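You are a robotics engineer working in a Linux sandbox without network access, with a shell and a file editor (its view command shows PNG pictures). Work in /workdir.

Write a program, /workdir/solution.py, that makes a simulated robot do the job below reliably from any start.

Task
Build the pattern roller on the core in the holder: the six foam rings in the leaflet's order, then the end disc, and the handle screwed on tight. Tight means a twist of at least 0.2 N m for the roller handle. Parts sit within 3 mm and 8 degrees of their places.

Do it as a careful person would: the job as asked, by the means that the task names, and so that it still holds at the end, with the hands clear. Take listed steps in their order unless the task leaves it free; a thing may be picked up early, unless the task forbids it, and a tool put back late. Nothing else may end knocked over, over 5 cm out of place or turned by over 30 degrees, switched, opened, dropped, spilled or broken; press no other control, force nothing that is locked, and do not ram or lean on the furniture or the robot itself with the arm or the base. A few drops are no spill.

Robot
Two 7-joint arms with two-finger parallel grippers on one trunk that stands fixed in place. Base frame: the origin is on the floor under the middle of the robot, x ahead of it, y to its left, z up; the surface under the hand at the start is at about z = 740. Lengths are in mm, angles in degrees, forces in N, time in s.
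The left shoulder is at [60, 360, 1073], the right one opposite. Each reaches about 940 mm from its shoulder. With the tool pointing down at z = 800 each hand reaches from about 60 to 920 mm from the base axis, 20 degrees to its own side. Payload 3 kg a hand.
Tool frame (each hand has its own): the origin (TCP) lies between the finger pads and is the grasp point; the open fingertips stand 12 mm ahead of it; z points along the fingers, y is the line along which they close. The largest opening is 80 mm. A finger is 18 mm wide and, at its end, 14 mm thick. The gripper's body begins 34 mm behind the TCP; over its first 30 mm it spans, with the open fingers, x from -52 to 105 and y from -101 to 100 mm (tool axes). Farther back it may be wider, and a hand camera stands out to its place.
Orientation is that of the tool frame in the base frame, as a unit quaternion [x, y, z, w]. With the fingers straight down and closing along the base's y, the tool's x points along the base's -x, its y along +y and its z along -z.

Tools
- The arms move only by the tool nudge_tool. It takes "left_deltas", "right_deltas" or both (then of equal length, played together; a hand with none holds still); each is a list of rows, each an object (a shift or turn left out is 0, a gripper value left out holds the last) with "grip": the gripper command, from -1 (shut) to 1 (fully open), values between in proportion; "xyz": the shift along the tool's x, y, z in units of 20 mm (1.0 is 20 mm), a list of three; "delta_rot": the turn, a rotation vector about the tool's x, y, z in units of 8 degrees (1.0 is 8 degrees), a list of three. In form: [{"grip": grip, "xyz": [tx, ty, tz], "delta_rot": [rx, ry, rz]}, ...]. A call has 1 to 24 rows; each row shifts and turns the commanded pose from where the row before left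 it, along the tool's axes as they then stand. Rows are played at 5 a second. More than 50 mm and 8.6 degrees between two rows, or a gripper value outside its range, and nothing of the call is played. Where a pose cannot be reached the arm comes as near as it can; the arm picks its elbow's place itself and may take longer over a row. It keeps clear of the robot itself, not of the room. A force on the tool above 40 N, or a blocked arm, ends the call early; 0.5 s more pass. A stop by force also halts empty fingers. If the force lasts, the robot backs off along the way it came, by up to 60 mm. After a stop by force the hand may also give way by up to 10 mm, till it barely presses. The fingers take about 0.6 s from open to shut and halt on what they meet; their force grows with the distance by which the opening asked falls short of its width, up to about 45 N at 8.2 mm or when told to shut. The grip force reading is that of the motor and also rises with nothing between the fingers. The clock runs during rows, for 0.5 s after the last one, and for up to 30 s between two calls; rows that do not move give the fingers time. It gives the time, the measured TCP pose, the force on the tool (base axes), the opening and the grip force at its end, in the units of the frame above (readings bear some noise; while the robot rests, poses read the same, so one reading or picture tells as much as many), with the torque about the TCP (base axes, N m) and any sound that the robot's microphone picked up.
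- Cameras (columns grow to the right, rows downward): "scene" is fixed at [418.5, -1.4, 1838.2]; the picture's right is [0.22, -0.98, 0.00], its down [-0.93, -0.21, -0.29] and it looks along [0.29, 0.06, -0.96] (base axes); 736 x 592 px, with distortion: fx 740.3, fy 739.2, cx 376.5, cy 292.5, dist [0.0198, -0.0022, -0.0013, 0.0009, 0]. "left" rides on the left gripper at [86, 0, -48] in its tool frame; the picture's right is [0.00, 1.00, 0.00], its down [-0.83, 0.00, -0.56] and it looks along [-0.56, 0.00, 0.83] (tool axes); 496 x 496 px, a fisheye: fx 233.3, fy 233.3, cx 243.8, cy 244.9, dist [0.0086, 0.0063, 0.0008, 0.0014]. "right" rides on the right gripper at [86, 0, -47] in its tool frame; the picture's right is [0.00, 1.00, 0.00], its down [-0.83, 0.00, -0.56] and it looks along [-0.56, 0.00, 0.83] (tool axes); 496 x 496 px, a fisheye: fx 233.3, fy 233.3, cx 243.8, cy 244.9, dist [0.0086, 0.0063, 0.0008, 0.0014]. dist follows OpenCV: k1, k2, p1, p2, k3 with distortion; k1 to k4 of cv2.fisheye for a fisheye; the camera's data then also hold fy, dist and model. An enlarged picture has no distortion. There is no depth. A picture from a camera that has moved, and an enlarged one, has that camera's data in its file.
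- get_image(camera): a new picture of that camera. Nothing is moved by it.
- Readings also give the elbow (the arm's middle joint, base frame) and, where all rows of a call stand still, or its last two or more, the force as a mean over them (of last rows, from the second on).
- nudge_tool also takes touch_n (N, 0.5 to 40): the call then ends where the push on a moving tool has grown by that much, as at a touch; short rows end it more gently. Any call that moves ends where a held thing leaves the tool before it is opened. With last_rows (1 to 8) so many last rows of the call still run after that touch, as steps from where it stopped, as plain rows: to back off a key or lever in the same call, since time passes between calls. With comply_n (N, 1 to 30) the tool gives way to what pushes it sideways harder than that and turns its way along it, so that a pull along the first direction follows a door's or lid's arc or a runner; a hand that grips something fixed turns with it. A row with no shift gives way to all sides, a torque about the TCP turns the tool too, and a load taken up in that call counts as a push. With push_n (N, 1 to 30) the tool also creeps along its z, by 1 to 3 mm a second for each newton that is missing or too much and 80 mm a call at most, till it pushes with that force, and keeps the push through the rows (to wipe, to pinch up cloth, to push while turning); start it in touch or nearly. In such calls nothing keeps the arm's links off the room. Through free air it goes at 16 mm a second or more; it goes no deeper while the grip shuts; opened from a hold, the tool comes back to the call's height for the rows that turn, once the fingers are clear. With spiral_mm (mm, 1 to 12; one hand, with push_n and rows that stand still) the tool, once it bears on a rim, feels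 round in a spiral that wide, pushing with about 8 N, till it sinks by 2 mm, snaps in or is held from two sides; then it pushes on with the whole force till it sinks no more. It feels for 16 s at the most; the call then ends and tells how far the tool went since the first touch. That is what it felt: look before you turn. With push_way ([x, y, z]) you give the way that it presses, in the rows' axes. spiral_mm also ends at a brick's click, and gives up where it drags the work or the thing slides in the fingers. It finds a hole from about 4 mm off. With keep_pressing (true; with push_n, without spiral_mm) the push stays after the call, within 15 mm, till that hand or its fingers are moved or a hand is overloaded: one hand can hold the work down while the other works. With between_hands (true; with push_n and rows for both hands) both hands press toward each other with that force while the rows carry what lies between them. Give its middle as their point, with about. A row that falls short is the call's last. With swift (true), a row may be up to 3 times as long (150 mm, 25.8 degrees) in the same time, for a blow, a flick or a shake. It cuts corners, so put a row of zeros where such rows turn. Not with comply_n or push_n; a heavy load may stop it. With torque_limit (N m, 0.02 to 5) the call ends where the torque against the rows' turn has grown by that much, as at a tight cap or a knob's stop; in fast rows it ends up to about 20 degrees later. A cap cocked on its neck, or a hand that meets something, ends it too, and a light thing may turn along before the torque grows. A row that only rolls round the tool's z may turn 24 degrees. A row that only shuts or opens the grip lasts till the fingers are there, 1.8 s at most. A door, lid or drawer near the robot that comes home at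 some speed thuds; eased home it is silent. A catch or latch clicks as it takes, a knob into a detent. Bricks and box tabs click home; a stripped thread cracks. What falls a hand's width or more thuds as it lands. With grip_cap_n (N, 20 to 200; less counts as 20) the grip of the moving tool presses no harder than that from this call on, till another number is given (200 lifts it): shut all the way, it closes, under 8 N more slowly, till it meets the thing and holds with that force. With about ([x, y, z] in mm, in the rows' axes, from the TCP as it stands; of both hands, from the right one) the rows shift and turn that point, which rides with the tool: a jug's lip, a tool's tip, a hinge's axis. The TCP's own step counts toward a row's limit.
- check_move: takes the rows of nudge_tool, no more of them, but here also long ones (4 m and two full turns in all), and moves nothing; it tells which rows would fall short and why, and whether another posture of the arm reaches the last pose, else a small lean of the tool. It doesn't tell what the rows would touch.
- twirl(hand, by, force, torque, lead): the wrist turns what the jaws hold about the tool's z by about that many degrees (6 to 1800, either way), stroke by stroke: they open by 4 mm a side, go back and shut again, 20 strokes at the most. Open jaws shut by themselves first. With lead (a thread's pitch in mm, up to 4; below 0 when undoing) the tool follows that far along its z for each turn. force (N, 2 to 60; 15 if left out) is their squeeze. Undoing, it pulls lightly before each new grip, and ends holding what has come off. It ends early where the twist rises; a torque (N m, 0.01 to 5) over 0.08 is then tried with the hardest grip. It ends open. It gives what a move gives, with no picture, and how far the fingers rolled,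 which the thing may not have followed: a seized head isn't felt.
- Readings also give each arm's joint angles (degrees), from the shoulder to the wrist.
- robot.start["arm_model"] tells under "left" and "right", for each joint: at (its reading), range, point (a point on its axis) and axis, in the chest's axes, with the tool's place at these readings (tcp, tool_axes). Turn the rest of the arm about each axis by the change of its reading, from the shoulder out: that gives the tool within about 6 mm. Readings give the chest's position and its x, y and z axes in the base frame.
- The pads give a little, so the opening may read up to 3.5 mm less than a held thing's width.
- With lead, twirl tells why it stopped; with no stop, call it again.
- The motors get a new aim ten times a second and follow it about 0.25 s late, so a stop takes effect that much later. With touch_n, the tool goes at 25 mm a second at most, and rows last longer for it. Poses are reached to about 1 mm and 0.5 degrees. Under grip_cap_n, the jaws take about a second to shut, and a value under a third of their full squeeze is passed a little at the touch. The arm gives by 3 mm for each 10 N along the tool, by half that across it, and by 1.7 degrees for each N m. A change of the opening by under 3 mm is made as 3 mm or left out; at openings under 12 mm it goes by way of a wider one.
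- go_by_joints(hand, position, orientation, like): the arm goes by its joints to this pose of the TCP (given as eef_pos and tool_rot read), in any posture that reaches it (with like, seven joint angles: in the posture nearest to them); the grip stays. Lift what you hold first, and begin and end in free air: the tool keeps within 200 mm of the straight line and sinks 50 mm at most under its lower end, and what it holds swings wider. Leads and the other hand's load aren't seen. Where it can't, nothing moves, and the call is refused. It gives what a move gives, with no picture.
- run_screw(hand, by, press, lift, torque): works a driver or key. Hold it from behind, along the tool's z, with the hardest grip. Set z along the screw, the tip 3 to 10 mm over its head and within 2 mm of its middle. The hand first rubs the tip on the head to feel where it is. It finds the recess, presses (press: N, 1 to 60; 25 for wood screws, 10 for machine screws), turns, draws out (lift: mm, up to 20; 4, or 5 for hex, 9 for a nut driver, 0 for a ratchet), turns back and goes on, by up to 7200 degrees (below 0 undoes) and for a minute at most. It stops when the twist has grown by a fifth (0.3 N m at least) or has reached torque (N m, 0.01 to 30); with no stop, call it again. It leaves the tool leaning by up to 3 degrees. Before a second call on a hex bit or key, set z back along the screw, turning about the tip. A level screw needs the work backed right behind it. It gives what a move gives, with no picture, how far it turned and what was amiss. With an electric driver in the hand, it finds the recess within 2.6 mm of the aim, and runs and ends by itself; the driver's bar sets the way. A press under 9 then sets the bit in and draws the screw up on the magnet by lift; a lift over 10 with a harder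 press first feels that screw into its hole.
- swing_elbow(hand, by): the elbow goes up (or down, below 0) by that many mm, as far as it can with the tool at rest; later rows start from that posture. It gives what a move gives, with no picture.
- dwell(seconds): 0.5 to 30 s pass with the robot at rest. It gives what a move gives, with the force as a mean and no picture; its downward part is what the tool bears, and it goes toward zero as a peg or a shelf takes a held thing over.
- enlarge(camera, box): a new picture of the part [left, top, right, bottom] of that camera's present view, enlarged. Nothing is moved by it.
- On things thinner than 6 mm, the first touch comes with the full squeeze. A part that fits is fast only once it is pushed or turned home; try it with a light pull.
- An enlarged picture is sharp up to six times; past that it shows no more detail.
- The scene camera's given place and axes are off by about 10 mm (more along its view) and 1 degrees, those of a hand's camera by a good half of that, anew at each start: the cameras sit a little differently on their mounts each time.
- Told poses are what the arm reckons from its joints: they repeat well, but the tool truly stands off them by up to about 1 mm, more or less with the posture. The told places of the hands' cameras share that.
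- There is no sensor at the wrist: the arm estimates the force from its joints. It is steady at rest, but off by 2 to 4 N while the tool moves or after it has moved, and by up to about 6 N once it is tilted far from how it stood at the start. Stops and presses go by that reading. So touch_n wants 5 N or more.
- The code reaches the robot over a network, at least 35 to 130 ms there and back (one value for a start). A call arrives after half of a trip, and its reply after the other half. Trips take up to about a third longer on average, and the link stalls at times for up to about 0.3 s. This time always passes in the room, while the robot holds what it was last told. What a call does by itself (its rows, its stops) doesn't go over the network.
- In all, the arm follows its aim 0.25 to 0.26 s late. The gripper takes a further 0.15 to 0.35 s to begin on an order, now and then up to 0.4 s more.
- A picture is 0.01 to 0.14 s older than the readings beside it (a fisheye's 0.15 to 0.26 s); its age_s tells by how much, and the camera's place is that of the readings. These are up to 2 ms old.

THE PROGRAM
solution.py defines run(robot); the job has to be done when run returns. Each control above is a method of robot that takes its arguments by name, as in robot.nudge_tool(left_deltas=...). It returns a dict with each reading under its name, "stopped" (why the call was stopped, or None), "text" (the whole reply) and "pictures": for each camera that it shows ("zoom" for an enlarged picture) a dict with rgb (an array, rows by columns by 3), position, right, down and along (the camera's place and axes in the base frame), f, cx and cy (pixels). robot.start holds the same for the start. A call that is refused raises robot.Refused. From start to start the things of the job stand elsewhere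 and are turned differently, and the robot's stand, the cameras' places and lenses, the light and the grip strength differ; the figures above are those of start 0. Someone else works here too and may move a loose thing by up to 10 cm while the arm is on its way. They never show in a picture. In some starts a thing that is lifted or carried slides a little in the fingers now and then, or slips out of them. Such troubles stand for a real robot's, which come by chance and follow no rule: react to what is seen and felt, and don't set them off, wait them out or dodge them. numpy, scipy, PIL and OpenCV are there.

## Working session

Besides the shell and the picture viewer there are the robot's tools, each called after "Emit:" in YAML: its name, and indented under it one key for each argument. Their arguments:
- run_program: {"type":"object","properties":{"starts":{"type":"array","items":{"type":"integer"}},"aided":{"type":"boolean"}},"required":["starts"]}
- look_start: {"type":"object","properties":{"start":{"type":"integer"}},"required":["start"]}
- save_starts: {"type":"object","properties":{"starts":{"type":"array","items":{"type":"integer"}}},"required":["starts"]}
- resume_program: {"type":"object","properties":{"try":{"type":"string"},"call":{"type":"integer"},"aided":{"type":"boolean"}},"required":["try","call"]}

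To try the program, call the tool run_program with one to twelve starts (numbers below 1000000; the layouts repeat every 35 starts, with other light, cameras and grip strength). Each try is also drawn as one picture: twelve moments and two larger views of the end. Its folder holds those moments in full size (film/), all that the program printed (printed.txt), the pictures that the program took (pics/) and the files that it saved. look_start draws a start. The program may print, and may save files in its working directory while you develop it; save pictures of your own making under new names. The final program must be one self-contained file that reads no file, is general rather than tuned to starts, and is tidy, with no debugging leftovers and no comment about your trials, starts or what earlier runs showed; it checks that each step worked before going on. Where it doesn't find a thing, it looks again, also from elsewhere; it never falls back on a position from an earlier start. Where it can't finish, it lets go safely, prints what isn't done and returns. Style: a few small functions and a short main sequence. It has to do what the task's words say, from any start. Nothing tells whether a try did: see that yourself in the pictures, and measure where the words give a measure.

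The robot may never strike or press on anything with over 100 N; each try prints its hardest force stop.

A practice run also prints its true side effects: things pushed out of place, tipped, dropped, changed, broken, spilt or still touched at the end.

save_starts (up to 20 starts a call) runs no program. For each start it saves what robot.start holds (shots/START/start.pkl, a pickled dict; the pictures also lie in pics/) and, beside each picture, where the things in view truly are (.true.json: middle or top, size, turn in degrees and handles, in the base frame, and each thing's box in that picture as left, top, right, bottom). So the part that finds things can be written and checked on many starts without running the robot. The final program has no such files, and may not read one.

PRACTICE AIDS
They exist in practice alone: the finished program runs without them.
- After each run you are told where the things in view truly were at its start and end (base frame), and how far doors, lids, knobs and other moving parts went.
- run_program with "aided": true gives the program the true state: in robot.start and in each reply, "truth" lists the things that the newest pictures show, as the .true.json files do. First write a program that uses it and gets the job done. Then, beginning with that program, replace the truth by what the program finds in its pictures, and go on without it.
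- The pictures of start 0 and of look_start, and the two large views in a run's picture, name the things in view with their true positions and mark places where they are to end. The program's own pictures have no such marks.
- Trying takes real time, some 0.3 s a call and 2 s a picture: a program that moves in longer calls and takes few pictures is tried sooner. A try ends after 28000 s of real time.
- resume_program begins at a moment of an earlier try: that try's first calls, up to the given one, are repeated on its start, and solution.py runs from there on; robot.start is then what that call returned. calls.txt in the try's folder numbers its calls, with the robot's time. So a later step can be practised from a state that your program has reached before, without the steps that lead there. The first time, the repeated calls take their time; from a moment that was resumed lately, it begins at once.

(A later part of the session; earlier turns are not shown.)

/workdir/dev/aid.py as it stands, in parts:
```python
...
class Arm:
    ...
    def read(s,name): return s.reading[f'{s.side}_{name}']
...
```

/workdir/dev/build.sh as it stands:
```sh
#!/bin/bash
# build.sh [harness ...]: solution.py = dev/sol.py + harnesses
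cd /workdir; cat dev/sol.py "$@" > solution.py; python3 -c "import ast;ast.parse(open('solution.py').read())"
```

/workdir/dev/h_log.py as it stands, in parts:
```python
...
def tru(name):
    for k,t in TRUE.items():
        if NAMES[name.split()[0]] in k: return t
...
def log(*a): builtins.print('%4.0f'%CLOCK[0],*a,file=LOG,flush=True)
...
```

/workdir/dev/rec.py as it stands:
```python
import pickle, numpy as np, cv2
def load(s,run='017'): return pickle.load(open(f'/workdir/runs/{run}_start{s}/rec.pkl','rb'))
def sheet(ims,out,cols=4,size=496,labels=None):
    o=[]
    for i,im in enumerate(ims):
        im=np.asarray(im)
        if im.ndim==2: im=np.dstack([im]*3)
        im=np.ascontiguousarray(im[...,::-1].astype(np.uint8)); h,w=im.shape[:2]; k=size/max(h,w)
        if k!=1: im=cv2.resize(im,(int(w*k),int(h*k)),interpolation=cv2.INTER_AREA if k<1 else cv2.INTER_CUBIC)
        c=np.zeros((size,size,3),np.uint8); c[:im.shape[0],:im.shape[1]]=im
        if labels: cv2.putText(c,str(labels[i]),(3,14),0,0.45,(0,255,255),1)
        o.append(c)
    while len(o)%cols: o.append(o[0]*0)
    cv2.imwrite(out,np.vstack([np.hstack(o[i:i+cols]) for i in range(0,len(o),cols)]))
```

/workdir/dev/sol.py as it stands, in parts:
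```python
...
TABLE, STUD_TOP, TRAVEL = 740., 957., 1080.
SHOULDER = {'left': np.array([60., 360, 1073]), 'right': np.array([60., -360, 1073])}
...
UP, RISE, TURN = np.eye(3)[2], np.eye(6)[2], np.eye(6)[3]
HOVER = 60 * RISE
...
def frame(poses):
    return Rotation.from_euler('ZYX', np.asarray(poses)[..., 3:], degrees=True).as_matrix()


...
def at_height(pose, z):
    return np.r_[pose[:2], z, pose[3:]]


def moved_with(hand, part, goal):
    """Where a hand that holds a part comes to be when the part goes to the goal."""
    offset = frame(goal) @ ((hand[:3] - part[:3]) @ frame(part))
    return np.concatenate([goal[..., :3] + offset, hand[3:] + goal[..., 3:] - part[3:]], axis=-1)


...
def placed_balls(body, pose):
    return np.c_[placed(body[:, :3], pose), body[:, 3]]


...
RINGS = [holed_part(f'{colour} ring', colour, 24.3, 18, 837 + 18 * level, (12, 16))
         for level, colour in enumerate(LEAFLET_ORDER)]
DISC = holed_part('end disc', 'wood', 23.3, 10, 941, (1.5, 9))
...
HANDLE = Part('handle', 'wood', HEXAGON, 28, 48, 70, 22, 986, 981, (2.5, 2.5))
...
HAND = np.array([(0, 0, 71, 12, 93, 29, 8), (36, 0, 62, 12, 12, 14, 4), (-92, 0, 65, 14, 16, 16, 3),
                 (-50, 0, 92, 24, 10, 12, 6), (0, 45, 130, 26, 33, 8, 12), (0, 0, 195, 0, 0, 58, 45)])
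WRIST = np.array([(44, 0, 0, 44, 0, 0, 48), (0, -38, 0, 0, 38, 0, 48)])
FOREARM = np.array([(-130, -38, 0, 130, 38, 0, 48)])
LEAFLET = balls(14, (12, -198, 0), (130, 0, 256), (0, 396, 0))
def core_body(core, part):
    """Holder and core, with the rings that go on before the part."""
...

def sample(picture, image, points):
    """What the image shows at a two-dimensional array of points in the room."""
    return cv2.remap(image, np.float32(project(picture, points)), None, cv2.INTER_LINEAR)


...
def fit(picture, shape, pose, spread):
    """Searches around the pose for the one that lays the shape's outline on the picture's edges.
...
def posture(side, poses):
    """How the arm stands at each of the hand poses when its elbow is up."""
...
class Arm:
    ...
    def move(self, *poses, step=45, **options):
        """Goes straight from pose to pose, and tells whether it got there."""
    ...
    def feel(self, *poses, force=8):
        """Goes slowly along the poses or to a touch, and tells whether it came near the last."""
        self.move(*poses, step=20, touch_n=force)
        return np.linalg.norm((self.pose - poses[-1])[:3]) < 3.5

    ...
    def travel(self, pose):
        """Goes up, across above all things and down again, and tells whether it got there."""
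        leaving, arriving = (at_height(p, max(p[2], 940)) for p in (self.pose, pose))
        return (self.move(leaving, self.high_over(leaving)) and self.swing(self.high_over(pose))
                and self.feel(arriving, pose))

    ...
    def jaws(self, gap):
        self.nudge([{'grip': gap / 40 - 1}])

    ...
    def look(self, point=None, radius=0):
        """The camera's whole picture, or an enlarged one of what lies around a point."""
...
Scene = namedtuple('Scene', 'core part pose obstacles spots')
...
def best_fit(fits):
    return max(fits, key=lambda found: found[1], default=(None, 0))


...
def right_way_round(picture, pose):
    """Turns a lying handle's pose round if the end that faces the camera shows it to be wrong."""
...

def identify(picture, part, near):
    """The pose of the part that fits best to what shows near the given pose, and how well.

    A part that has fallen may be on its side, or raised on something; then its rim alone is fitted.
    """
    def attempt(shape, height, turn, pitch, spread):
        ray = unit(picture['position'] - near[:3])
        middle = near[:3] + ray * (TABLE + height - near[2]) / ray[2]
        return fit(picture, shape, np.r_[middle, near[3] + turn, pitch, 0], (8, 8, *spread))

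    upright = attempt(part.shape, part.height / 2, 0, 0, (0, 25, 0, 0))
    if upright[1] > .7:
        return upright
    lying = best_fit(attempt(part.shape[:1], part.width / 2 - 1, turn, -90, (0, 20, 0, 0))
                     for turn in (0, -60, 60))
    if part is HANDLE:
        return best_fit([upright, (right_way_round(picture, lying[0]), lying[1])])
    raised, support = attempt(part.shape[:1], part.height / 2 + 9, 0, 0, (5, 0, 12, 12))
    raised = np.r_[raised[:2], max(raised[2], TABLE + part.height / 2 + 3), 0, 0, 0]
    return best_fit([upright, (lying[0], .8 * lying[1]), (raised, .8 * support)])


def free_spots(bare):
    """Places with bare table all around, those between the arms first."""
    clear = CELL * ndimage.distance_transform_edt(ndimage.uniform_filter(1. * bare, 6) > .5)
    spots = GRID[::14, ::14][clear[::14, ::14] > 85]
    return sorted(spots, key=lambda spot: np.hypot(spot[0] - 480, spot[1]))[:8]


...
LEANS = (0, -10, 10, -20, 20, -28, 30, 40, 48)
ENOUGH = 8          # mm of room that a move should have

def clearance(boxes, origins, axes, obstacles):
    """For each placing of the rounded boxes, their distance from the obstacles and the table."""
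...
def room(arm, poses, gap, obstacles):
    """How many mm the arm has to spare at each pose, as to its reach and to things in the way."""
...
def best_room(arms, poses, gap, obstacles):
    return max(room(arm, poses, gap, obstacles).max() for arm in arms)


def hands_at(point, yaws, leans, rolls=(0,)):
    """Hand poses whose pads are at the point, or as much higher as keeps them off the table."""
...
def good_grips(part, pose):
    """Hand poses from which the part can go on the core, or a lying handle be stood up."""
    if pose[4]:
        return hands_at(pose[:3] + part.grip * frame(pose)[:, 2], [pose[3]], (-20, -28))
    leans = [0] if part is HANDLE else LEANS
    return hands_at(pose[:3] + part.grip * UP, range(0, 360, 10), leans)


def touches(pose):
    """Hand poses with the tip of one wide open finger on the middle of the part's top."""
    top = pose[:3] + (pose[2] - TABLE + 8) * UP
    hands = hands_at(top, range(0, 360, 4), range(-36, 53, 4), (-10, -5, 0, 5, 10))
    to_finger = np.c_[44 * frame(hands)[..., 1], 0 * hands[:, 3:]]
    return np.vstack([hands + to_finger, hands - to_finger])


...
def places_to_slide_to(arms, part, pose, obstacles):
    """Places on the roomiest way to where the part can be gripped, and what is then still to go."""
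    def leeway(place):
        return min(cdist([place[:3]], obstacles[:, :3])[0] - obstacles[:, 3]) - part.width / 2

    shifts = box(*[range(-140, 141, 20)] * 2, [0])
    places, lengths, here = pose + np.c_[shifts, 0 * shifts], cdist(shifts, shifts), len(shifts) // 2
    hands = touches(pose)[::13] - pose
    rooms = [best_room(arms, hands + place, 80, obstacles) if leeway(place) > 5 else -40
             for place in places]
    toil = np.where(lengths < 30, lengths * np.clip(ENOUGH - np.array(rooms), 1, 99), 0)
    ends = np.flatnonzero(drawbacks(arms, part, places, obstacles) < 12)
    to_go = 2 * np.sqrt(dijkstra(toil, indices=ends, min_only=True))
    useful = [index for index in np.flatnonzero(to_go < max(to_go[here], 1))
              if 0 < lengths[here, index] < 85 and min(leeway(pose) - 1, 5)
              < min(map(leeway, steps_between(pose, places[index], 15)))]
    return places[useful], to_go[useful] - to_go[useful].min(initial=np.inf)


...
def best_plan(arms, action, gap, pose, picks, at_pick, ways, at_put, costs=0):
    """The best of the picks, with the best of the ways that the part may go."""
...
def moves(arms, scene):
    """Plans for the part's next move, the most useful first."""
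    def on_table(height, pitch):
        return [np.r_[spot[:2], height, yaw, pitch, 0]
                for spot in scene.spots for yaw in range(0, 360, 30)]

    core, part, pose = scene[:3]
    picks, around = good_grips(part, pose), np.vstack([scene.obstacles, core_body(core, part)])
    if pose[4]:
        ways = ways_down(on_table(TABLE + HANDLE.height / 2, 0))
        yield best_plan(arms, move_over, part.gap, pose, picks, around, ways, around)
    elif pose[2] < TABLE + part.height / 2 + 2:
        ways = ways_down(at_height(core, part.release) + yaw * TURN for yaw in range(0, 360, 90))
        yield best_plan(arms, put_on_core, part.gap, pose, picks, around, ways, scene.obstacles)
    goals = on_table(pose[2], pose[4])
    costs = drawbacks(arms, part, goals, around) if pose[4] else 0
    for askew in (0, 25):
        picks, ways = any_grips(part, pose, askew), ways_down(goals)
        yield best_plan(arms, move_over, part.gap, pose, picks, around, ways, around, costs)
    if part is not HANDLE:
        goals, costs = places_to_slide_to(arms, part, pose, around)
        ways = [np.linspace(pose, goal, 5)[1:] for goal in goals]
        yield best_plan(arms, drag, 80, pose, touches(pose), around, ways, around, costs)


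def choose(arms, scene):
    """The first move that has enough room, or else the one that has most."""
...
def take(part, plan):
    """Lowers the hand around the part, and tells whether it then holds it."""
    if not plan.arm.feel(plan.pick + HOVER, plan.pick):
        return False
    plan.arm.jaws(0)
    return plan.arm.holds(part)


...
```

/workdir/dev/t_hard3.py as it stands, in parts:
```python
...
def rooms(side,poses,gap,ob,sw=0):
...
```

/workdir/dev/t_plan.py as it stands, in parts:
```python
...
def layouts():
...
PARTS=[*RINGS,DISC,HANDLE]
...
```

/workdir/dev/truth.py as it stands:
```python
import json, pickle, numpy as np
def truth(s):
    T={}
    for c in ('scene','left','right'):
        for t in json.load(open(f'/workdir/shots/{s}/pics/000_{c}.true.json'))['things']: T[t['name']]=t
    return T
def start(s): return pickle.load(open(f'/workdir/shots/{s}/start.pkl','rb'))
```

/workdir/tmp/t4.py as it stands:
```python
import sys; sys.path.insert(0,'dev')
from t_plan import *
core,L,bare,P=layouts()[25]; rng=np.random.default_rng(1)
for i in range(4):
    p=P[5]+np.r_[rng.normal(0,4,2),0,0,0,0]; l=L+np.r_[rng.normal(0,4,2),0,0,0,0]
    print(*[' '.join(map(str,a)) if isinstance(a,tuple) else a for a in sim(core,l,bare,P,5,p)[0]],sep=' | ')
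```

View /workdir/runs/040_start25/film.png

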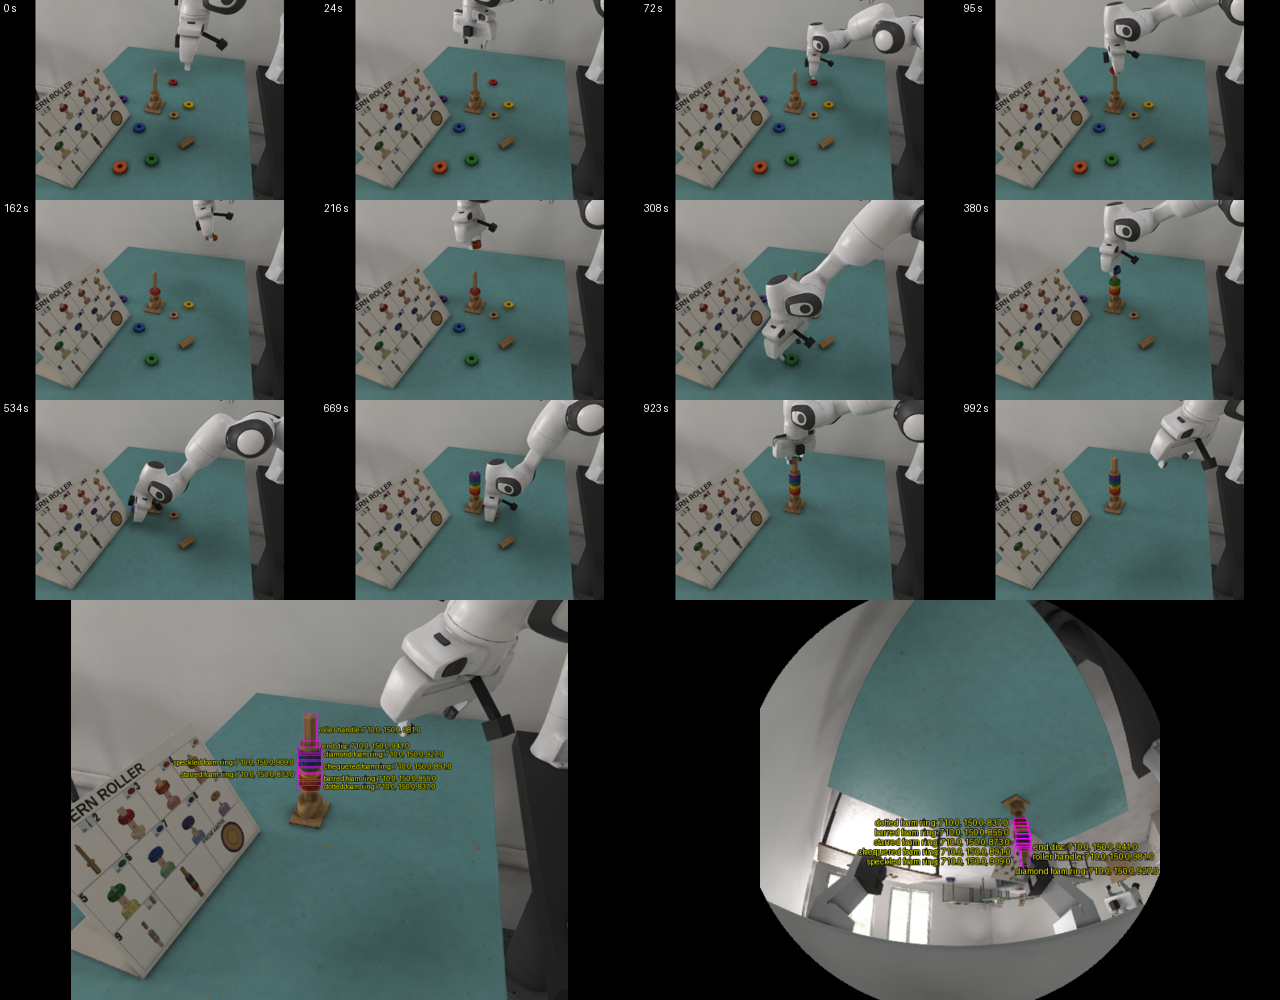

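```bash
cd /workdir; python3 - <<'E'
import pickle,numpy as np
np.set_printoptions(suppress=True,precision=1,linewidth=200)
R=pickle.load(open('runs/040_start25/replies.pkl','rb'))
for r in R:
    if 392<r[0]<490 and r[2]=='left':
        d=r[6]; print('%.0f'%r[0],r[1],r[3] if r[1]!='go_by_joints' else '',r[4],'sw %.0f'%r[5],d['left_eef_pos'],d['left_elbow'],d['left_joint angles'],(d['stopped'] or '')[:40])
E
cat dev/posture.py | head -70
```

```text
392 nudge_tool {} 1 sw 1 [450.0, 399.8, 1159.2] [-68.1, 334.8, 1372.0] [-11.5, -38.3, -0.5, 145.4, 17.4, 61.4, -58.8] 
403 nudge_tool {} 3 sw 1 [450.0, 399.8, 1159.2] [-68.1, 334.8, 1372.0] [-11.5, -38.3, -0.5, 145.4, 17.4, 61.4, -58.8] 
407 go_by_joints  0 sw -1 [833.8, 154.5, 1079.7] [354.2, 312.8, 1205.9] [8.8, 51.3, 1.3, 43.0, 22.9, 79.7, 91.7] 
418 nudge_tool {'touch_n': 8} 15 sw -5 [849.5, 149.9, 826.2] [379.0, 302.9, 1113.2] [9.4, 68.3, 2.7, 48.8, 24.8, 57.9, 82.7] 
426 nudge_tool {} 1 sw -5 [849.5, 150.0, 826.2] [379.0, 302.9, 1113.2] [9.4, 68.3, 2.7, 48.8, 24.8, 57.9, 82.8] 
430 nudge_tool {'touch_n': 8} 6 sw -13 [849.0, 150.8, 759.1] [380.0, 303.1, 1047.1] [9.3, 80.0, 3.2, 37.2, 24.1, 58.6, 82.8] stopped in row 6 (left hand): the force 
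432 nudge_tool {'touch_n': 25} 5 sw -3 [825.9, 171.6, 763.4] [379.1, 312.1, 1123.0] [7.6, 66.6, 4.1, 61.4, 27.4, 47.8, 76.7] stopped in row 4 (left hand): the arm wa
433 nudge_tool {} 1 sw -3 [826.5, 171.5, 763.9] [379.0, 312.2, 1121.8] [7.6, 66.7, 4.1, 61.2, 27.4, 47.9, 76.8] 
436 nudge_tool {} 9 sw -1 [825.1, 170.0, 1078.3] [338.1, 320.1, 1238.9] [7.6, 44.8, 1.8, 54.4, 23.3, 74.6, 89.3] 
440 go_by_joints  0 sw 1 [449.7, 400.0, 1159.6] [-68.9, 334.3, 1372.2] [-11.7, -38.4, -0.4, 145.4, 17.5, 61.4, -58.8] 
441 nudge_tool {'touch_n': 8} 3 sw 1 [450.0, 400.0, 1160.7] [-68.9, 334.3, 1372.2] [-11.7, -38.3, -0.4, 145.2, 17.5, 61.6, -58.7] 
453 nudge_tool {} 3 sw 1 [450.0, 400.0, 1160.7] [-68.9, 334.3, 1372.2] [-11.7, -38.3, -0.4, 145.2, 17.5, 61.6, -58.7] 
457 go_by_joints  0 sw 1 [764.0, 206.3, 1079.6] [344.8, 314.0, 1226.0] [9.3, 47.4, -0.2, 44.4, 10.6, 99.9, 80.7] 
468 nudge_tool {'touch_n': 8} 15 sw -1 [783.7, 203.9, 837.4] [371.1, 306.0, 1156.1] [10.0, 60.7, -0.6, 56.2, 10.8, 75.3, 76.7] 
477 nudge_tool {} 1 sw -1 [783.6, 203.9, 837.3] [371.1, 306.0, 1156.1] [10.1, 60.7, -0.6, 56.2, 10.8, 75.3, 76.7] 
481 nudge_tool {'touch_n': 8} 7 sw -4 [783.6, 196.0, 780.4] [373.9, 294.9, 1132.8] [12.4, 64.9, -2.6, 57.3, 11.3, 68.0, 85.3] stopped in row 6 (left hand): the force 
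483 nudge_tool {'touch_n': 25} 4 sw -4 [761.6, 216.9, 779.2] [365.8, 301.1, 1171.1] [11.7, 58.0, -2.8, 70.4, 11.8, 61.8, 82.7] 
484 nudge_tool {} 1 sw -4 [761.6, 217.0, 779.2] [365.8, 301.1, 1171.1] [11.7, 58.0, -2.8, 70.4, 11.8, 61.8, 82.7] 
486 nudge_tool {} 9 sw -3 [764.8, 215.9, 1078.5] [335.1, 310.9, 1242.0] [11.2, 44.2, -3.8, 50.1, 10.3, 96.0, 87.7] 
import sys,pickle,numpy as np
sys.path.insert(0,'dev')
from sol import *
np.set_printoptions(suppress=True,precision=0,linewidth=220)
R=pickle.load(open(f'runs/{sys.argv[1]}/replies.pkl','rb')); t0,t1=(float(x) for x in (sys.argv[3:5] or (0,1e9))); last=None
for t,n,side,opt,rows,sw,r in R:
    if side[0] not in sys.argv[2] or not t0<=t<=t1: continue
    p=np.r_[r[side+'_eef_pos'],Rotation.from_matrix(Rotation.from_quat(r[side+'_tool_rot']).as_matrix()@TO_TOOL).as_euler('ZYX',degrees=True)[:2]]
    if last is not None and np.abs(p-last).max()<12 and n=='nudge_tool' and not r['stopped']: continue
    last=p; extra=[l for l in r['text'].split('\n') if not l.startswith(('left_','right_','chest','clock','stops so')) and 'allow a turn' not in l]
    print('%4.0f'%t,n[:5],side[0],rows,'T' if 'touch_n' in opt else 'P' if 'push_n' in opt else ' ',p,'sw %.0f'%sw,np.array(r[side+'_joint angles']),' '.join(extra)[:150])
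```

```bash
cd /workdir; cat > tmp/t10.py <<'E'
import sys; sys.path.insert(0,'dev')
from t_plan import *
np.set_printoptions(suppress=True,precision=1,linewidth=200)
core,L,bare,P=layouts()[25]
def parts(arm,poses,gap,obs):
    mirror = np.array([1, np.sign(SHOULDER[arm.side][1]), 1])
    reach, _, wrist, wa, fa = posture(arm.side, poses)
    fingers = np.array([(0, side * (gap / 2 + 7), 11, 9, 7, 21, 0) for side in (-1, 1)])
    return reach,wrist,[clearance(b,o,a*mirror,obs) for b,o,a in ((np.vstack([HAND, fingers]), poses[:, :3], frame(poses)),(WRIST, wrist, wa), (FOREARM, wrist, fa))]
poses=np.array([[849,150.8,759.1,84,24,-5],[850,151,765,84,24,-5],[838,161,761,84,24,-5],[826,171.6,763.4,84,24,-5],[810,171,765,84,24,-5],[783.6,196,780,80,8,10],[761.6,217,779,80,8,10]])
for name,obs in (('core',core_body(core,PARTS[5])),('bare',core_body(core,PARTS[0])),('leaf',placed_balls(LEAFLET,L))):
    r,w,c=parts(arms[0],poses,80,obs); print(name,*c)
print(r); print(w)
E
python3 tmp/t10.py; grep -n "seated\|DONE" runs/040_start25/log.txt | head -20; ls runs/040_start25 runs/040_start25/film | head -30
```

```text
core [ 6.9  9.7  2.6  3.4 -1.1  7.7 -3.3] [ 0.3  3.8 -1.  -1.2 -7.4  5.1  4.7] [-6.9 -2.  -3.2 -1.2 -7.4  5.1  4.7]
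bare [ 6.9 10.   2.6  3.4 -1.1 17.  10.4] [ 0.3  3.8 -1.  -1.2 -7.4  5.1  4.7] [-6.9 -2.  -3.2 -1.2 -7.4  5.1  4.7]
leaf [ 0.5  1.2 -0.8 -3.6  7.6 21.8  7. ] [12.2 13.9 22.  34.4 49.3 44.7 60.5] [ 90.2  91.8 100.8 112.4 127.6 125.6 144.5]
[ 1.5  1.6 13.5 20.3 18.7 22.3 28.8]
[[752.  230.2 945.9]
 [753.  230.6 951.7]
 [741.5 235.8 949.9]
 [730.  242.7 954. ]
 [714.5 239.5 956.8]
 [738.1 229.2 997.8]
 [715.9 247.2 997.1]]
4:  53 DONE 0 red ring
10: 108 DONE 1 orange ring
18: 186 DONE 1 orange ring
25: 239 DONE 2 yellow ring
32: 291 DONE 3 green ring
39: 342 DONE 4 blue ring
46: 392 DONE 5 purple ring
58: 441 DONE 5 purple ring
66: 492 DONE 5 purple ring
74: 542 DONE 5 purple ring
81: 594 DONE 5 purple ring
89: 646 DONE 6 end disc
98: 697 DONE 7 handle
111: 784 DONE 7 handle
116: 843   seated WRONG handle False true z 986.0 from [ 375.  -460.1 1176.4]
117: 843 DONE 8 None
runs/040_start25:
calls.txt
film
film.png
fits.pkl
log.txt
pics
printed.txt
replies.pkl
solution.py

runs/040_start25/film:
00_0s.png
01_24s.png
02_72s.png
03_95s.png
04_162s.png
05_216s.png
06_308s.png
07_380s.png
08_534s.png
09_669s.png
10_923s.png
11_992s.png
```

```bash
cd /workdir; cat > tmp/t11.py <<'E'
import sys; sys.path.insert(0,'dev')
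from t_plan import *
np.set_printoptions(suppress=True,precision=1,linewidth=200)
def tch(pose,rolls,gap):
    top = pose[:3] + (pose[2] - TABLE + 8) * UP
    hands = hands_at(top, range(0, 360, 4), range(-60, 61, 4), rolls)
    to_finger = np.c_[(gap/2+4) * frame(hands)[..., 1], 0 * hands[:, 3:]]
    return np.vstack([hands + to_finger, hands - to_finger])
for s,k,shifts in ((25,5,[(0,0),(-20,20),(-40,20),(-60,30),(-80,40),(-20,-20),(-40,-40)]),(22,6,[(0,0)])):
  core,L,bare,P=layouts()[s]
  obs=np.vstack([core_body(core,PARTS[k]),placed_balls(LEAFLET,L)])
  for sh in shifts:
    pose=P[k]+np.r_[sh,0,0,0,0]; out=[]
    for rolls,gap in (((-10,-5,0,5,10),80),((-30,-25,-20,-15,15,20,25,30),80),((-40,-30,-20,-10,0,10,20,30,40),0)):
        h=tch(pose,rolls,gap); r=np.concatenate([room(arms[0],h[i:i+2000],gap,obs) for i in range(0,len(h),2000)]); i=r.argmax(); out+=['%.0f'%r[i],h[i].round()]
    print(s,sh,*out)
E
python3 tmp/t11.py
```

```text
25 (0, 0) 2 [855. 129. 775. 120.  36.  10.] 5 [857. 125. 778. 128.  32.  15.] -12 [890. 145. 768. 104.  36. -10.]
25 (-20, 20) 0 [831. 168. 769.  88.  20.   0.] -1 [836. 149. 779. 120.  24.  15.] -7 [871. 168. 767.  56.  16. -30.]
25 (-40, 20) 5 [812. 174. 773.  80.  16.   5.] 3 [879. 137. 790. 216.  -8.  30.] -2 [852. 169. 767.  44.  12. -20.]
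25 (-60, 30) 10 [793. 185. 776.  80.  16.  10.] 5 [865. 150. 787.  44.  12. -25.] -0 [838. 173. 770.  44.  12. -10.]
25 (-80, 40) 12 [773. 195. 776.  80.  16.  10.] 15 [774. 195. 780.  80.  12.  15.] 0 [816. 182. 770. 192.  -8.  10.]
25 (-20, -20) -1 [833. 138. 765.  72.  24.  -5.] 5 [839. 108. 784. 132.  32.  25.] -3 [871. 126. 768. 200.  60. -20.]
25 (-40, -40) 8 [873.  65. 768. 208.  60.   0.] 8 [836. 138. 788. 192.  28. -30.] 9 [855. 100. 766. 184.  44. -30.]
22 (0, 0) 8 [857. 167. 762. 228.  56.  -5.] 11 [860. 170. 769. 204.  60. -25.] -20 [889. 144. 761. 192.  52. -20.]
```

```bash
cd /workdir; cp dev/sol.py tmp/sol_keep.py; sed -i 's/hands = hands_at(top, range(0, 360, 4), range(-36, 53, 4), (-10, -5, 0, 5, 10))/hands = hands_at(top, range(0, 360, 5), range(-36, 61, 4), range(-24, 25, 8))/' dev/sol.py; (timeout 560 python3 tmp/t4.py; timeout 100 python3 dev/t_plan.py 22 25) 2>&1 | cut -c1-520
```

```text
l -7 85 28 > 85 28 drag [-40.  20.] | l -1 85 16 > 85 16 drag [-40.  20.] | l 5 10 -20 > 10 -20 drag [-20.  20.] | l 11 20 -12 > 20 -12 drag [-60.  60.] | l 22 40 0 > 340 0 put_
l -6 80 24 > 80 24 drag [-60.  40.] | l 7 85 16 > 85 16 drag [-20.   0.] | l 8 75 8 > 75 8 drag [ 0. 20.] | l 5 15 -24 > 15 -24 drag [-20.   0.] | l 11 25 -12 > 25 -12 drag [-60.  60.] | l 19 40 0 > 340 0 put_
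l -5 80 24 > 80 24 drag [-60.  40.] | l 8 80 16 > 80 16 drag [-20.   0.] | l 6 85 16 > 85 16 drag [-20.   0.] | l 9 15 -16 > 15 -16 drag [ 0. 20.] | l 12 25 -12 > 25 -12 drag [-40.  60.] | l 21 30 -10 > 330 -10 put_
l -4 75 24 > 75 24 drag [-60.  40.] | l 7 80 16 > 80 16 drag [-20.   0.] | l 4 195 -8 > 195 -8 drag [-20.  -0.] | l 11 185 -12 > 185 -12 drag [ 0. 20.] | l 14 25 -12 > 25 -12 drag [-20.  40.] | l 11 20 -10 > 320 -10 put_
22 | end disc | core | [660. 200.] | at | [ 893.  142. -107.] | l 11 205 60 > 205 60 drag [-60. -60.] | l 17 40 -28 > 417 -28 put_ | 10s
25 | purple ring | core | [710. 150.] | at | [895. 145. -30.] | l -7 80 28 > 80 28 drag [-60.  20.] | l 7 70 16 > 70 16 drag [-20.   0.] | l 8 190 -8 > 190 -8 drag [-20.  20.] | l 10 15 -16 > 15 -16 drag [ 0. 20.] | l 12 25 -12 > 25 -12 drag [-40.  60.] | l 21 30 -10 > 330 -10 put_ | 53s
63.23449516296387
179.392 MB
```

```bash
cd /workdir; cat > tmp/t12.py <<'E'
import sys; sys.path.insert(0,'dev')
from t_plan import *
np.set_printoptions(suppress=True,precision=0,linewidth=200)
core,L,bare,P=layouts()[25]; k=5
obs=np.vstack([core_body(core,PARTS[k]),placed_balls(LEAFLET,L)])
xs=range(-140,21,20); ys=range(-120,121,20)
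print('    ',*['%4d'%y for y in ys])
for x in xs:
    row=[];row2=[]
    for y in ys:
        pose=P[k]+[x,y,0,0,0,0]; h=touches(pose)
        lee=min(cdist([pose[:3]], obs[:, :3])[0] - obs[:, 3]) - 25
        r=max(np.concatenate([room(a,h[i:i+2000],80,obs) for i in range(0,len(h),2000)]).max() for a in arms[:1]) if lee>5 else -99
        row.append(max(r,-99)); row2.append(max(-99,best_room(arms,good_grips(PARTS[k],pose),PARTS[k].gap,obs)))
    print('%4d'%x,*['%4.0f'%r for r in row],'  |',*['%4.0f'%r for r in row2],flush=True)
E
timeout 570 python3 tmp/t12.py
```

```text
     -120 -100  -80  -60  -40  -20    0   20   40   60   80  100  120
-140   22   22   22  -99  -99  -99  -99  -99  -99  -99  -99   22   22   |   22   22   20    7   -4  -11  -12  -13   -5   -0    1    6   21
-120   22   22   22  -99  -99  -99  -99  -99  -99  -99   22   22   22   |   22   22   16    7   -4   -5  -10   -5   -4   -7    1    9   15
-100   22   22   22   22   20   13   14   18   14   15  -99  -99  -99   |   22   20   14    2   -1  -16   -0   -0   -2   -6   -2    8   10
 -80   22   22   22   19   14   10   10   12   16   10  -99  -99  -99   |   21   17   11    3  -14  -16   -8   -2   -8  -13   -7   -6    1
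 -60   22   21   17   15   12    9    9   12    9    5  -99  -99  -99   |   17   19   12   -4   -9   -8   -4   -5  -11  -13  -14  -14  -12
 -40   17   14   13   10    4    7    9    3    3    3  -99  -99  -99   |   12    8    5    8   -8   -6   -6   -7  -14  -16  -14  -18  -17
 -20   15   12   10    2   -1    4    2   -1   -2   -9  -10  -14  -20   |  -31  -27  -25  -45  -37  -12  -13  -15  -21  -22  -22  -22  -22
   0   -0    9    6    1   -1    3    5    2   -6  -13  -17  -20  -22   |  -99  -99  -61  -67  -63  -46  -28  -19  -22  -22  -22  -22  -22
  20  -99  -99  -41  -43  -10   -6   -5   -5   -9  -18  -18  -22  -22   |  -99  -99  -99  -99  -99  -99  -53  -36  -26  -24  -22  -22  -22
```

```bash
cd /workdir; sed -i 's/hands = touches(pose)\[::13\] - pose/hands = touches(pose)[::3] - pose/; s/box(\*\[range(-140, 141, 20)\] \* 2, \[0\])/box(*[range(-120, 121, 20)] * 2, [0])/' dev/sol.py; (timeout 570 python3 dev/t_plan.py 25) 2>&1 | cut -c1-520
```

```text
25 | purple ring | core | [710. 150.] | at | [895. 145. -30.] | l -6 80 24 > 80 24 drag [-60.  40.] | l 8 80 16 > 80 16 drag [-20.   0.] | l 8 75 8 > 75 8 drag [ 0. 20.] | l 9 20 -20 > 20 -20 drag [-20.   0.] | l 12 25 -12 > 25 -12 drag [-40.  60.] | l 21 30 -10 > 330 -10 put_ | 128s
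128.19811296463013
367.272 MB
```

```bash
cd /workdir; python3 - <<'E'
s=open('dev/sol.py').read()
s=s.replace("""        ways = [np.linspace(pose, goal, 5)[1:] for goal in goals]
        yield best_plan(arms, drag, 80, pose, touches(pose), around, ways, around, costs)""","""        ways = [np.linspace(pose, goal + yaw * TURN, 5)[1:] for yaw in SWEEPS for goal in goals]
        costs = np.add.outer(.1 * np.abs(SWEEPS), costs).ravel()
        yield best_plan(arms, drag, 80, pose, touches(pose), around, ways, around, costs)""")
s=s.replace("ENOUGH = 8 ","SWEEPS = (0, -10, 10, -20, 20, -30, 30)\nENOUGH = 8 ")
s=s.replace("touches(pose)[::3] - pose","touches(pose)[::11] - pose")
open('dev/sol.py','w').write(s)
E
(timeout 570 python3 tmp/t4.py; timeout 200 python3 dev/t_plan.py 25) 2>&1 | cut -c1-520
```

```text
l -4 90 32 > 60 32 drag [-60. -20.] | l 8 250 52 > 250 52 drag [-60. -60.] | l 14 270 10 > 330 10 put_
l -3 80 24 > 50 24 drag [-60. -40.] | l 9 245 48 > 245 48 drag [-60. -60.] | r 22 70 -20 > 400 -20 put_
l -3 85 28 > 55 28 drag [-60. -40.] | l 8 195 16 > 185 16 drag [-20. -60.] | r 14 40 -28 > 380 -28 put_
l -4 75 24 > 45 24 drag [-60. -40.] | l 9 280 12 > 260 12 drag [-20. -80.] | l 22 30 -28 > 200 -28 put_
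25 | purple ring | core | [710. 150.] | at | [895. 145. -30.] | l -3 85 28 > 55 28 drag [-60. -20.] | l 8 250 52 > 250 52 drag [-60. -60.] | l 13 270 10 > 330 10 put_ | 15s
15.16492486000061
161.648 MB
```

```bash
cd /workdir; cat > tmp/t13.py <<'E'
import sys; sys.path.insert(0,'dev')
from t_plan import *
np.set_printoptions(suppress=True,precision=0,linewidth=200)
core,L,bare,P=layouts()[25]; k=5; pose=P[k]; arm=arms[0]
obs=np.vstack([core_body(core,PARTS[k]),placed_balls(LEAFLET,L)])
def parts(arm,poses,gap,obs):
    mirror = np.array([1, np.sign(SHOULDER[arm.side][1]), 1])
    reach, _, wrist, wa, fa = posture(arm.side, poses)
    fingers = np.array([(0, side * (gap / 2 + 7), 11, 9, 7, 21, 0) for side in (-1, 1)])
    return np.array([clearance(b,o,a*mirror,obs).min() for b,o,a in ((np.vstack([HAND, fingers]), poses[:, :3], frame(poses)),(WRIST, wrist, wa), (FOREARM, wrist, fa))])
h=touches(pose); r=np.concatenate([room(arm,h[i:i+2000],80,obs) for i in range(0,len(h),2000)])
goals,costs=places_to_slide_to(arms,PARTS[k],pose,obs)
ways=[np.linspace(pose, goal + yaw * TURN, 5)[1:] for yaw in SWEEPS for goal in goals]
for i in np.argsort(-r)[:14]:
    pick=h[i]; up=room(arm,np.linspace(pick, at_height(pick, 940), 5),80,obs)
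    hands=moved_with(pick,pose,np.vstack(ways)); rooms=room(arm,hands,80,obs).reshape(len(ways),-1).min(1); j=rooms.argmax(); hs=hands.reshape(len(ways),-1,6)[j]
    print(pick,'%.0f'%r[i],'up',up,'way %.0f'%rooms[j],(ways[j][-1]-pose)[[0,1,3]],'core',parts(arm,np.vstack([pick,hs]),80,core_body(core,PARTS[k])),'leaf',parts(arm,np.vstack([pick,hs]),80,placed_balls(LEAFLET,L)))
E
python3 tmp/t13.py
```

```text
[858. 124. 779. 130.  32.  16.] 5 up [  5. -inf -inf -inf -inf] way -6 [-20.  20. -10.] core [-6.  8.  5.] leaf [-6. 17. 96.]
[858. 125. 778. 130.  36.  16.] 4 up [  4.   1. -10. -12. -inf] way -9 [-20.   0. -10.] core [-9.  6.  6.] leaf [ 4. 20. 98.]
[854. 131. 774. 115.  32.   8.] 3 up [ 3.  4.  2. -3.  6.] way -6 [-20.  20. -10.] core [-6.  7.  3.] leaf [-3. 17. 96.]
[857. 126. 777. 130.  40.  16.] 2 up [  2.  -3. -13. -13.   1.] way -11 [-20.   0. -10.] core [-11.   5.   5.] leaf [  2.  23. 100.]
[851. 139. 769. 100.  32.   0.] 1 up [ 1.  3.  3.  5. 14.] way -4 [-60.  20. -30.] core [-4.  7.  3.] leaf [-4. 17. 95.]
[854. 132. 773. 115.  36.   8.] 1 up [ 1.  2. -3. -8.  4.] way -6 [-20.  20. -10.] core [-6.  8.  8.] leaf [-6. 18. 96.]
[854. 131. 774. 115.  28.   8.] -0 up [-0.  6.  6.  1.  9.] way -6 [-20.  20. -10.] core [-6.  5. -0.] leaf [ 1. 17. 95.]
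[852. 135. 768. 105.  36.   0.] -1 up [-1. -1. -1. -1. 10.] way -6 [-20.  20. -10.] core [-4.  0.  0.] leaf [ -6.  24. 101.]
[857. 126. 777. 130.  44.  16.] -1 up [ -1.  -5. -14. -15.  -1.] way -9 [-20. -20. -20.] core [-8.  6.  6.] leaf [-9.  2. 84.]
[852. 135. 768. 105.  40.   0.] -1 up [-1. -1. -3. -6.  7.] way -7 [-60.  20. -30.] core [-6.  5.  5.] leaf [-7. 18. 98.]
[861. 123. 783. 140.  36.  24.] -2 up [ -2.  -3. -inf -inf -inf] way -2 [-20. -20. -10.] core [-2. 13. 13.] leaf [-2. 15. 94.]
[851. 139. 764.  95.  40.  -8.] -2 up [-2. -3. -3. -1. 12.] way -8 [-60.   0. -30.] core [-8.  1.  1.] leaf [-2. 17. 98.]
[862. 121. 782. 145.  40.  24.] -2 up [ -2.  -9. -20. -12. -inf] way -4 [-20. -20. -20.] core [-4. -2. -2.] leaf [-1.  8. 90.]
[860. 124. 782. 140.  40.  24.] -2 up [ -2.  -5. -17. -17.  -3.] way -6 [-20.   0. -10.] core [-6. 11. 11.] leaf [-2. 20. 97.]
```

```bash
cd /workdir; cat > tmp/t9.py <<'E'
import sys; sys.path.insert(0,'dev')
import sol
from t_plan import *
cb=sol.core_body; rng=np.random.default_rng(1)
for s,k in ((25,5),(25,5),(25,5),(25,5),(22,6),(0,5),(29,5)):
  core,L,bare,P=layouts()[s]; L=L+np.r_[rng.normal(0,4,2),0,0,0,0]
  sol.core_body=lambda core,part: cb(core,RINGS[0])
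  part=PARTS[k]; pose=P[k]+np.r_[rng.normal(0,2,2),0,0,0,0]; o=[]
  for rnd in range(8):
    ob=np.vstack([placed_balls(LEAFLET,L)]+[[*p[:2],743,34 if j>5 else 28] for j,p in enumerate(P) if j!=k])
    plan=choose(arms,Scene(core,part,pose,ob,free_spots(bare)))
    o.append((plan.arm.side[0],round(plan.room),*plan.pick[3:].astype(int).tolist(),plan.action.__name__[:4]))
    if plan.action is not drag: break
    new=moved_with(pose,plan.pick,plan.put); o[-1]+=((new-pose)[[0,1,3]].round().tolist(),); pose=new; pose[3:]=0
  print(s,o,flush=True)
E
python3 tmp/t9.py
```

```text
25 [('l', 0, 205, 56, -24, 'drag', [-20.0, -80.0, -10.0]), ('l', 12, 30, -36, 8, 'drag', [-40.0, -60.0, 0.0]), ('r', 19, 10, -28, 0, 'put_')]
25 [('l', 0, 105, 36, 0, 'drag', [-0.0, -20.0, -10.0]), ('l', 4, 125, 40, 16, 'drag', [-20.0, -20.0, -10.0]), ('l', 12, 200, 40, -24, 'drag', [-20.0, -60.0, -10.0]), ('l', 16, 200, 40, 0, 'put_')]
25 [('l', 1, 95, 28, 0, 'drag', [-60.0, -0.0, -30.0]), ('l', 10, 60, 24, 0, 'drag', [-20.0, 0.0, -10.0]), ('l', 10, 315, -4, -24, 'drag', [-20.0, -20.0, -20.0]), ('l', 14, 150, -8, -8, 'drag', [-20.0, -80.0, -10.0]), ('l', 15, 0, 0, 0, 'put_')]
25 [('l', -2, 115, 28, 8, 'drag', [-20.0, -20.0, -10.0]), ('l', 7, 205, 44, -24, 'drag', [-20.0, -80.0, -10.0]), ('l', 16, 200, 40, 0, 'put_')]
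22 [('l', 12, 200, 44, -24, 'drag', [-20.0, -80.0, -10.0]), ('l', 10, 0, -28, 0, 'put_')]
0 [('l', 9, 340, -32, 8, 'drag', [0.0, 60.0, 0.0]), ('l', 12, 170, 30, 0, 'put_')]
29 [('r', 13, 345, -12, 8, 'drag', [20.0, -80.0, 10.0]), ('r', 15, 20, -28, 0, 'put_')]
```

```bash
cd /workdir; python3 - <<'E'
s=open('dev/sol.py').read()
a=s.index("def identify(picture, part, near):"); b=s.index("def free_spots")
s=s[:a]+'''def identify(picture, part, near):
    """The pose of the part that fits best to what shows near the given pose, and how well.

    A part that has fallen may be on its side, or raised on something; then its rim alone is fitted.
    """
    def attempt(shape, height, turn, pitch, spread):
        middle = along_sight(picture, near, TABLE + height)
        return fit(picture, shape, np.r_[middle, near[3] + turn, pitch, 0], (8, 8, *spread))

    upright = attempt(part.shape, part.height / 2, 0, 0, (0, 25, 0, 0))
    if upright[1] > .7:
        return upright
    lying = best_fit(attempt(part.shape[:1], part.width / 2 - 1, turn, -90, (0, 20, 0, 0))
                     for turn in (0, -60, 60))
    if part is HANDLE:
        return best_fit([upright, (right_way_round(picture, lying[0]), lying[1])])
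    raised, support = attempt(part.shape[:1], part.height / 2 + 9, 0, 0, (5, 0, 12, 12))
    lift = np.clip(raised[2] - TABLE - part.height / 2, 3, 20)
    raised = np.r_[along_sight(picture, raised, TABLE + part.height / 2 + lift), 0, 0, 0]
    fallen, support = best_fit([lying, (raised, support)])
    if part is DISC and identify(picture, HANDLE, near)[1] > support:
        return upright
    return best_fit([upright, (fallen, .8 * support)])


'''+s[b:]
s=s.replace('''def sample(picture, image, points):''','''def along_sight(picture, point, z):
    """Where the camera's line of sight to the point is at that height."""
    ray = picture['position'] - point[:3]
    return point[:3] + ray * (z - point[2]) / ray[2]


def sample(picture, image, points):''')
open('dev/sol.py','w').write(s)
E
timeout 550 python3 dev/t_plan.py 0 5 6 8 11 12 15 16 21 22 26 29 2>&1 | grep -v handle | cut -c1-420
```

```text
0 | purple ring | core | [710.  50.] | at | [853.  46.  41.] | l 10 70 36 > 70 36 drag [ 0. 80.] | l 10 130 40 > 89 40 put_ | 7s
5 | orange ring | core | [660. 100.] | at | [747. 139. 173.] | l 22 5 16 > 5 16 drag [-40.  60.] | l 20 280 0 > 377 0 put_ | 8s
6 | end disc | core | [710. 150.] | at | [818.  90. -98.] | r 11 355 -28 > 355 -28 drag [-20. -80.] | r 22 0 -20 > 368 -20 put_ | 5s
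8 | yellow ring | core | [710.  50.] | at | [827.  78. 101.] | l 14 345 -20 > 345 -20 drag [20. 60.] | l 10 0 -20 > -11 -20 put_ | 5s
11 | orange ring | core | [710. -50.] | at | [814. -17. -63.] | l 10 200 8 > 190 8 drag [-40.  40.] | l 9 10 0 > 353 0 put_ | 10s
12 | green ring | core | [710. 100.] | at | [796.  81. -92.] | r 11 355 -12 > 355 -12 drag [  0. -80.] | r 22 80 -28 > 352 -28 put_ | 8s
15 | purple ring | core | [710.  50.] | at | [800.  96.  87.] | l 20 15 12 > 15 12 drag [-40.  40.] | l 21 230 -20 > 413 -20 put_ | 11s
16 | green ring | core | [ 660. -100.] | at | [727. -51. -92.] | l 18 5 0 > 5 0 drag [ 0. 20.] | l 14 0 0 > 362 0 put_ | 17s
21 | blue ring | core | [660. 150.] | at | [ 739.  131. -117.] | l 22 30 28 > 40 28 drag [20. 20.] | l 16 50 30 > 337 30 put_ | 11s
22 | end disc | core | [660. 200.] | at | [ 893.  142. -107.] | l 11 205 60 > 205 60 drag [-60. -60.] | l 17 40 -28 > 417 -28 put_ | 8s
26 | orange ring | core | [710.  50.] | at | [867. -19. -73.] | r 14 5 -28 > 15 -28 drag [-20. -20.] | r 10 30 -20 > 363 -20 put_ | 6s
29 | purple ring | core | [760.  50.] | at | [840.  13.   1.] | r 12 345 -12 > 345 -12 drag [  0. -80.] | r 20 50 -20 > 49 -20 put_ | 5s
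105.71320033073425
182.548 MB
```

```bash
cd /workdir; cat > dev/h_odd.py <<'E'

# ---- leave each part once in an odd pose
_put=put_on_core; ODDED=set()
def put_on_core(part,plan):
    if part.name in ODDED or part is HANDLE: return _put(part,plan)
    ODDED.add(part.name); arm=plan.arm; k=PARTS.index(part); kind=KINDS[(k+int(tru('core')['centre'][1]//50))%len(KINDS)]
    t=tru(part.name); pose=np.r_[t['centre'],0,0,0]; pick=plan.pick
    if kind=='edge':
        pick=hands_at(pose[:3],[0],[-28])[0]
        if not arm.travel(pick+HOVER): return
    if not take(part,plan._replace(pick=pick)): return
    nxt=np.array(tru(PARTS[k+1].name)['centre']); core=np.array(tru('core')['centre'])
    top=2*nxt[2]-TABLE
    goal={'stack':[*nxt[:2]+[4,3],top+part.height/2+1],'lean':[*nxt[:2]+[-31,10],top+part.height/2+1],
          'plate':[*core[:2]+[-5,np.sign(SHOULDER[arm.side][1])*66],TABLE+8+part.height/2],'edge':[480,0,TABLE+part.width/2+1]}[kind]
    put=np.r_[pick[:3]-pose[:3]+goal,pick[3:]]
    if kind=='edge': put=moved_with(pick,pose,np.r_[goal,0,90,0])
    if kind=='plate': put[3:]=90*np.sign(SHOULDER[arm.side][1])*-1,-10,0
    if kind=='lean': put[3:]=0
    ok=arm.travel(put+HOVER) and arm.feel(put); arm.jaws(plan.gap); arm.move(put+HOVER); arm.look()
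    log('ODDED',part.name,kind,ok,tru(part.name)['centre'],'tilt',tru(part.name)['tilt'])
KINDS=['lean','stack','edge','plate']
def screw_tight(arms,core): pass
E
dev/build.sh dev/h_log.py dev/h_odd.py
```

```text
(no output)
```

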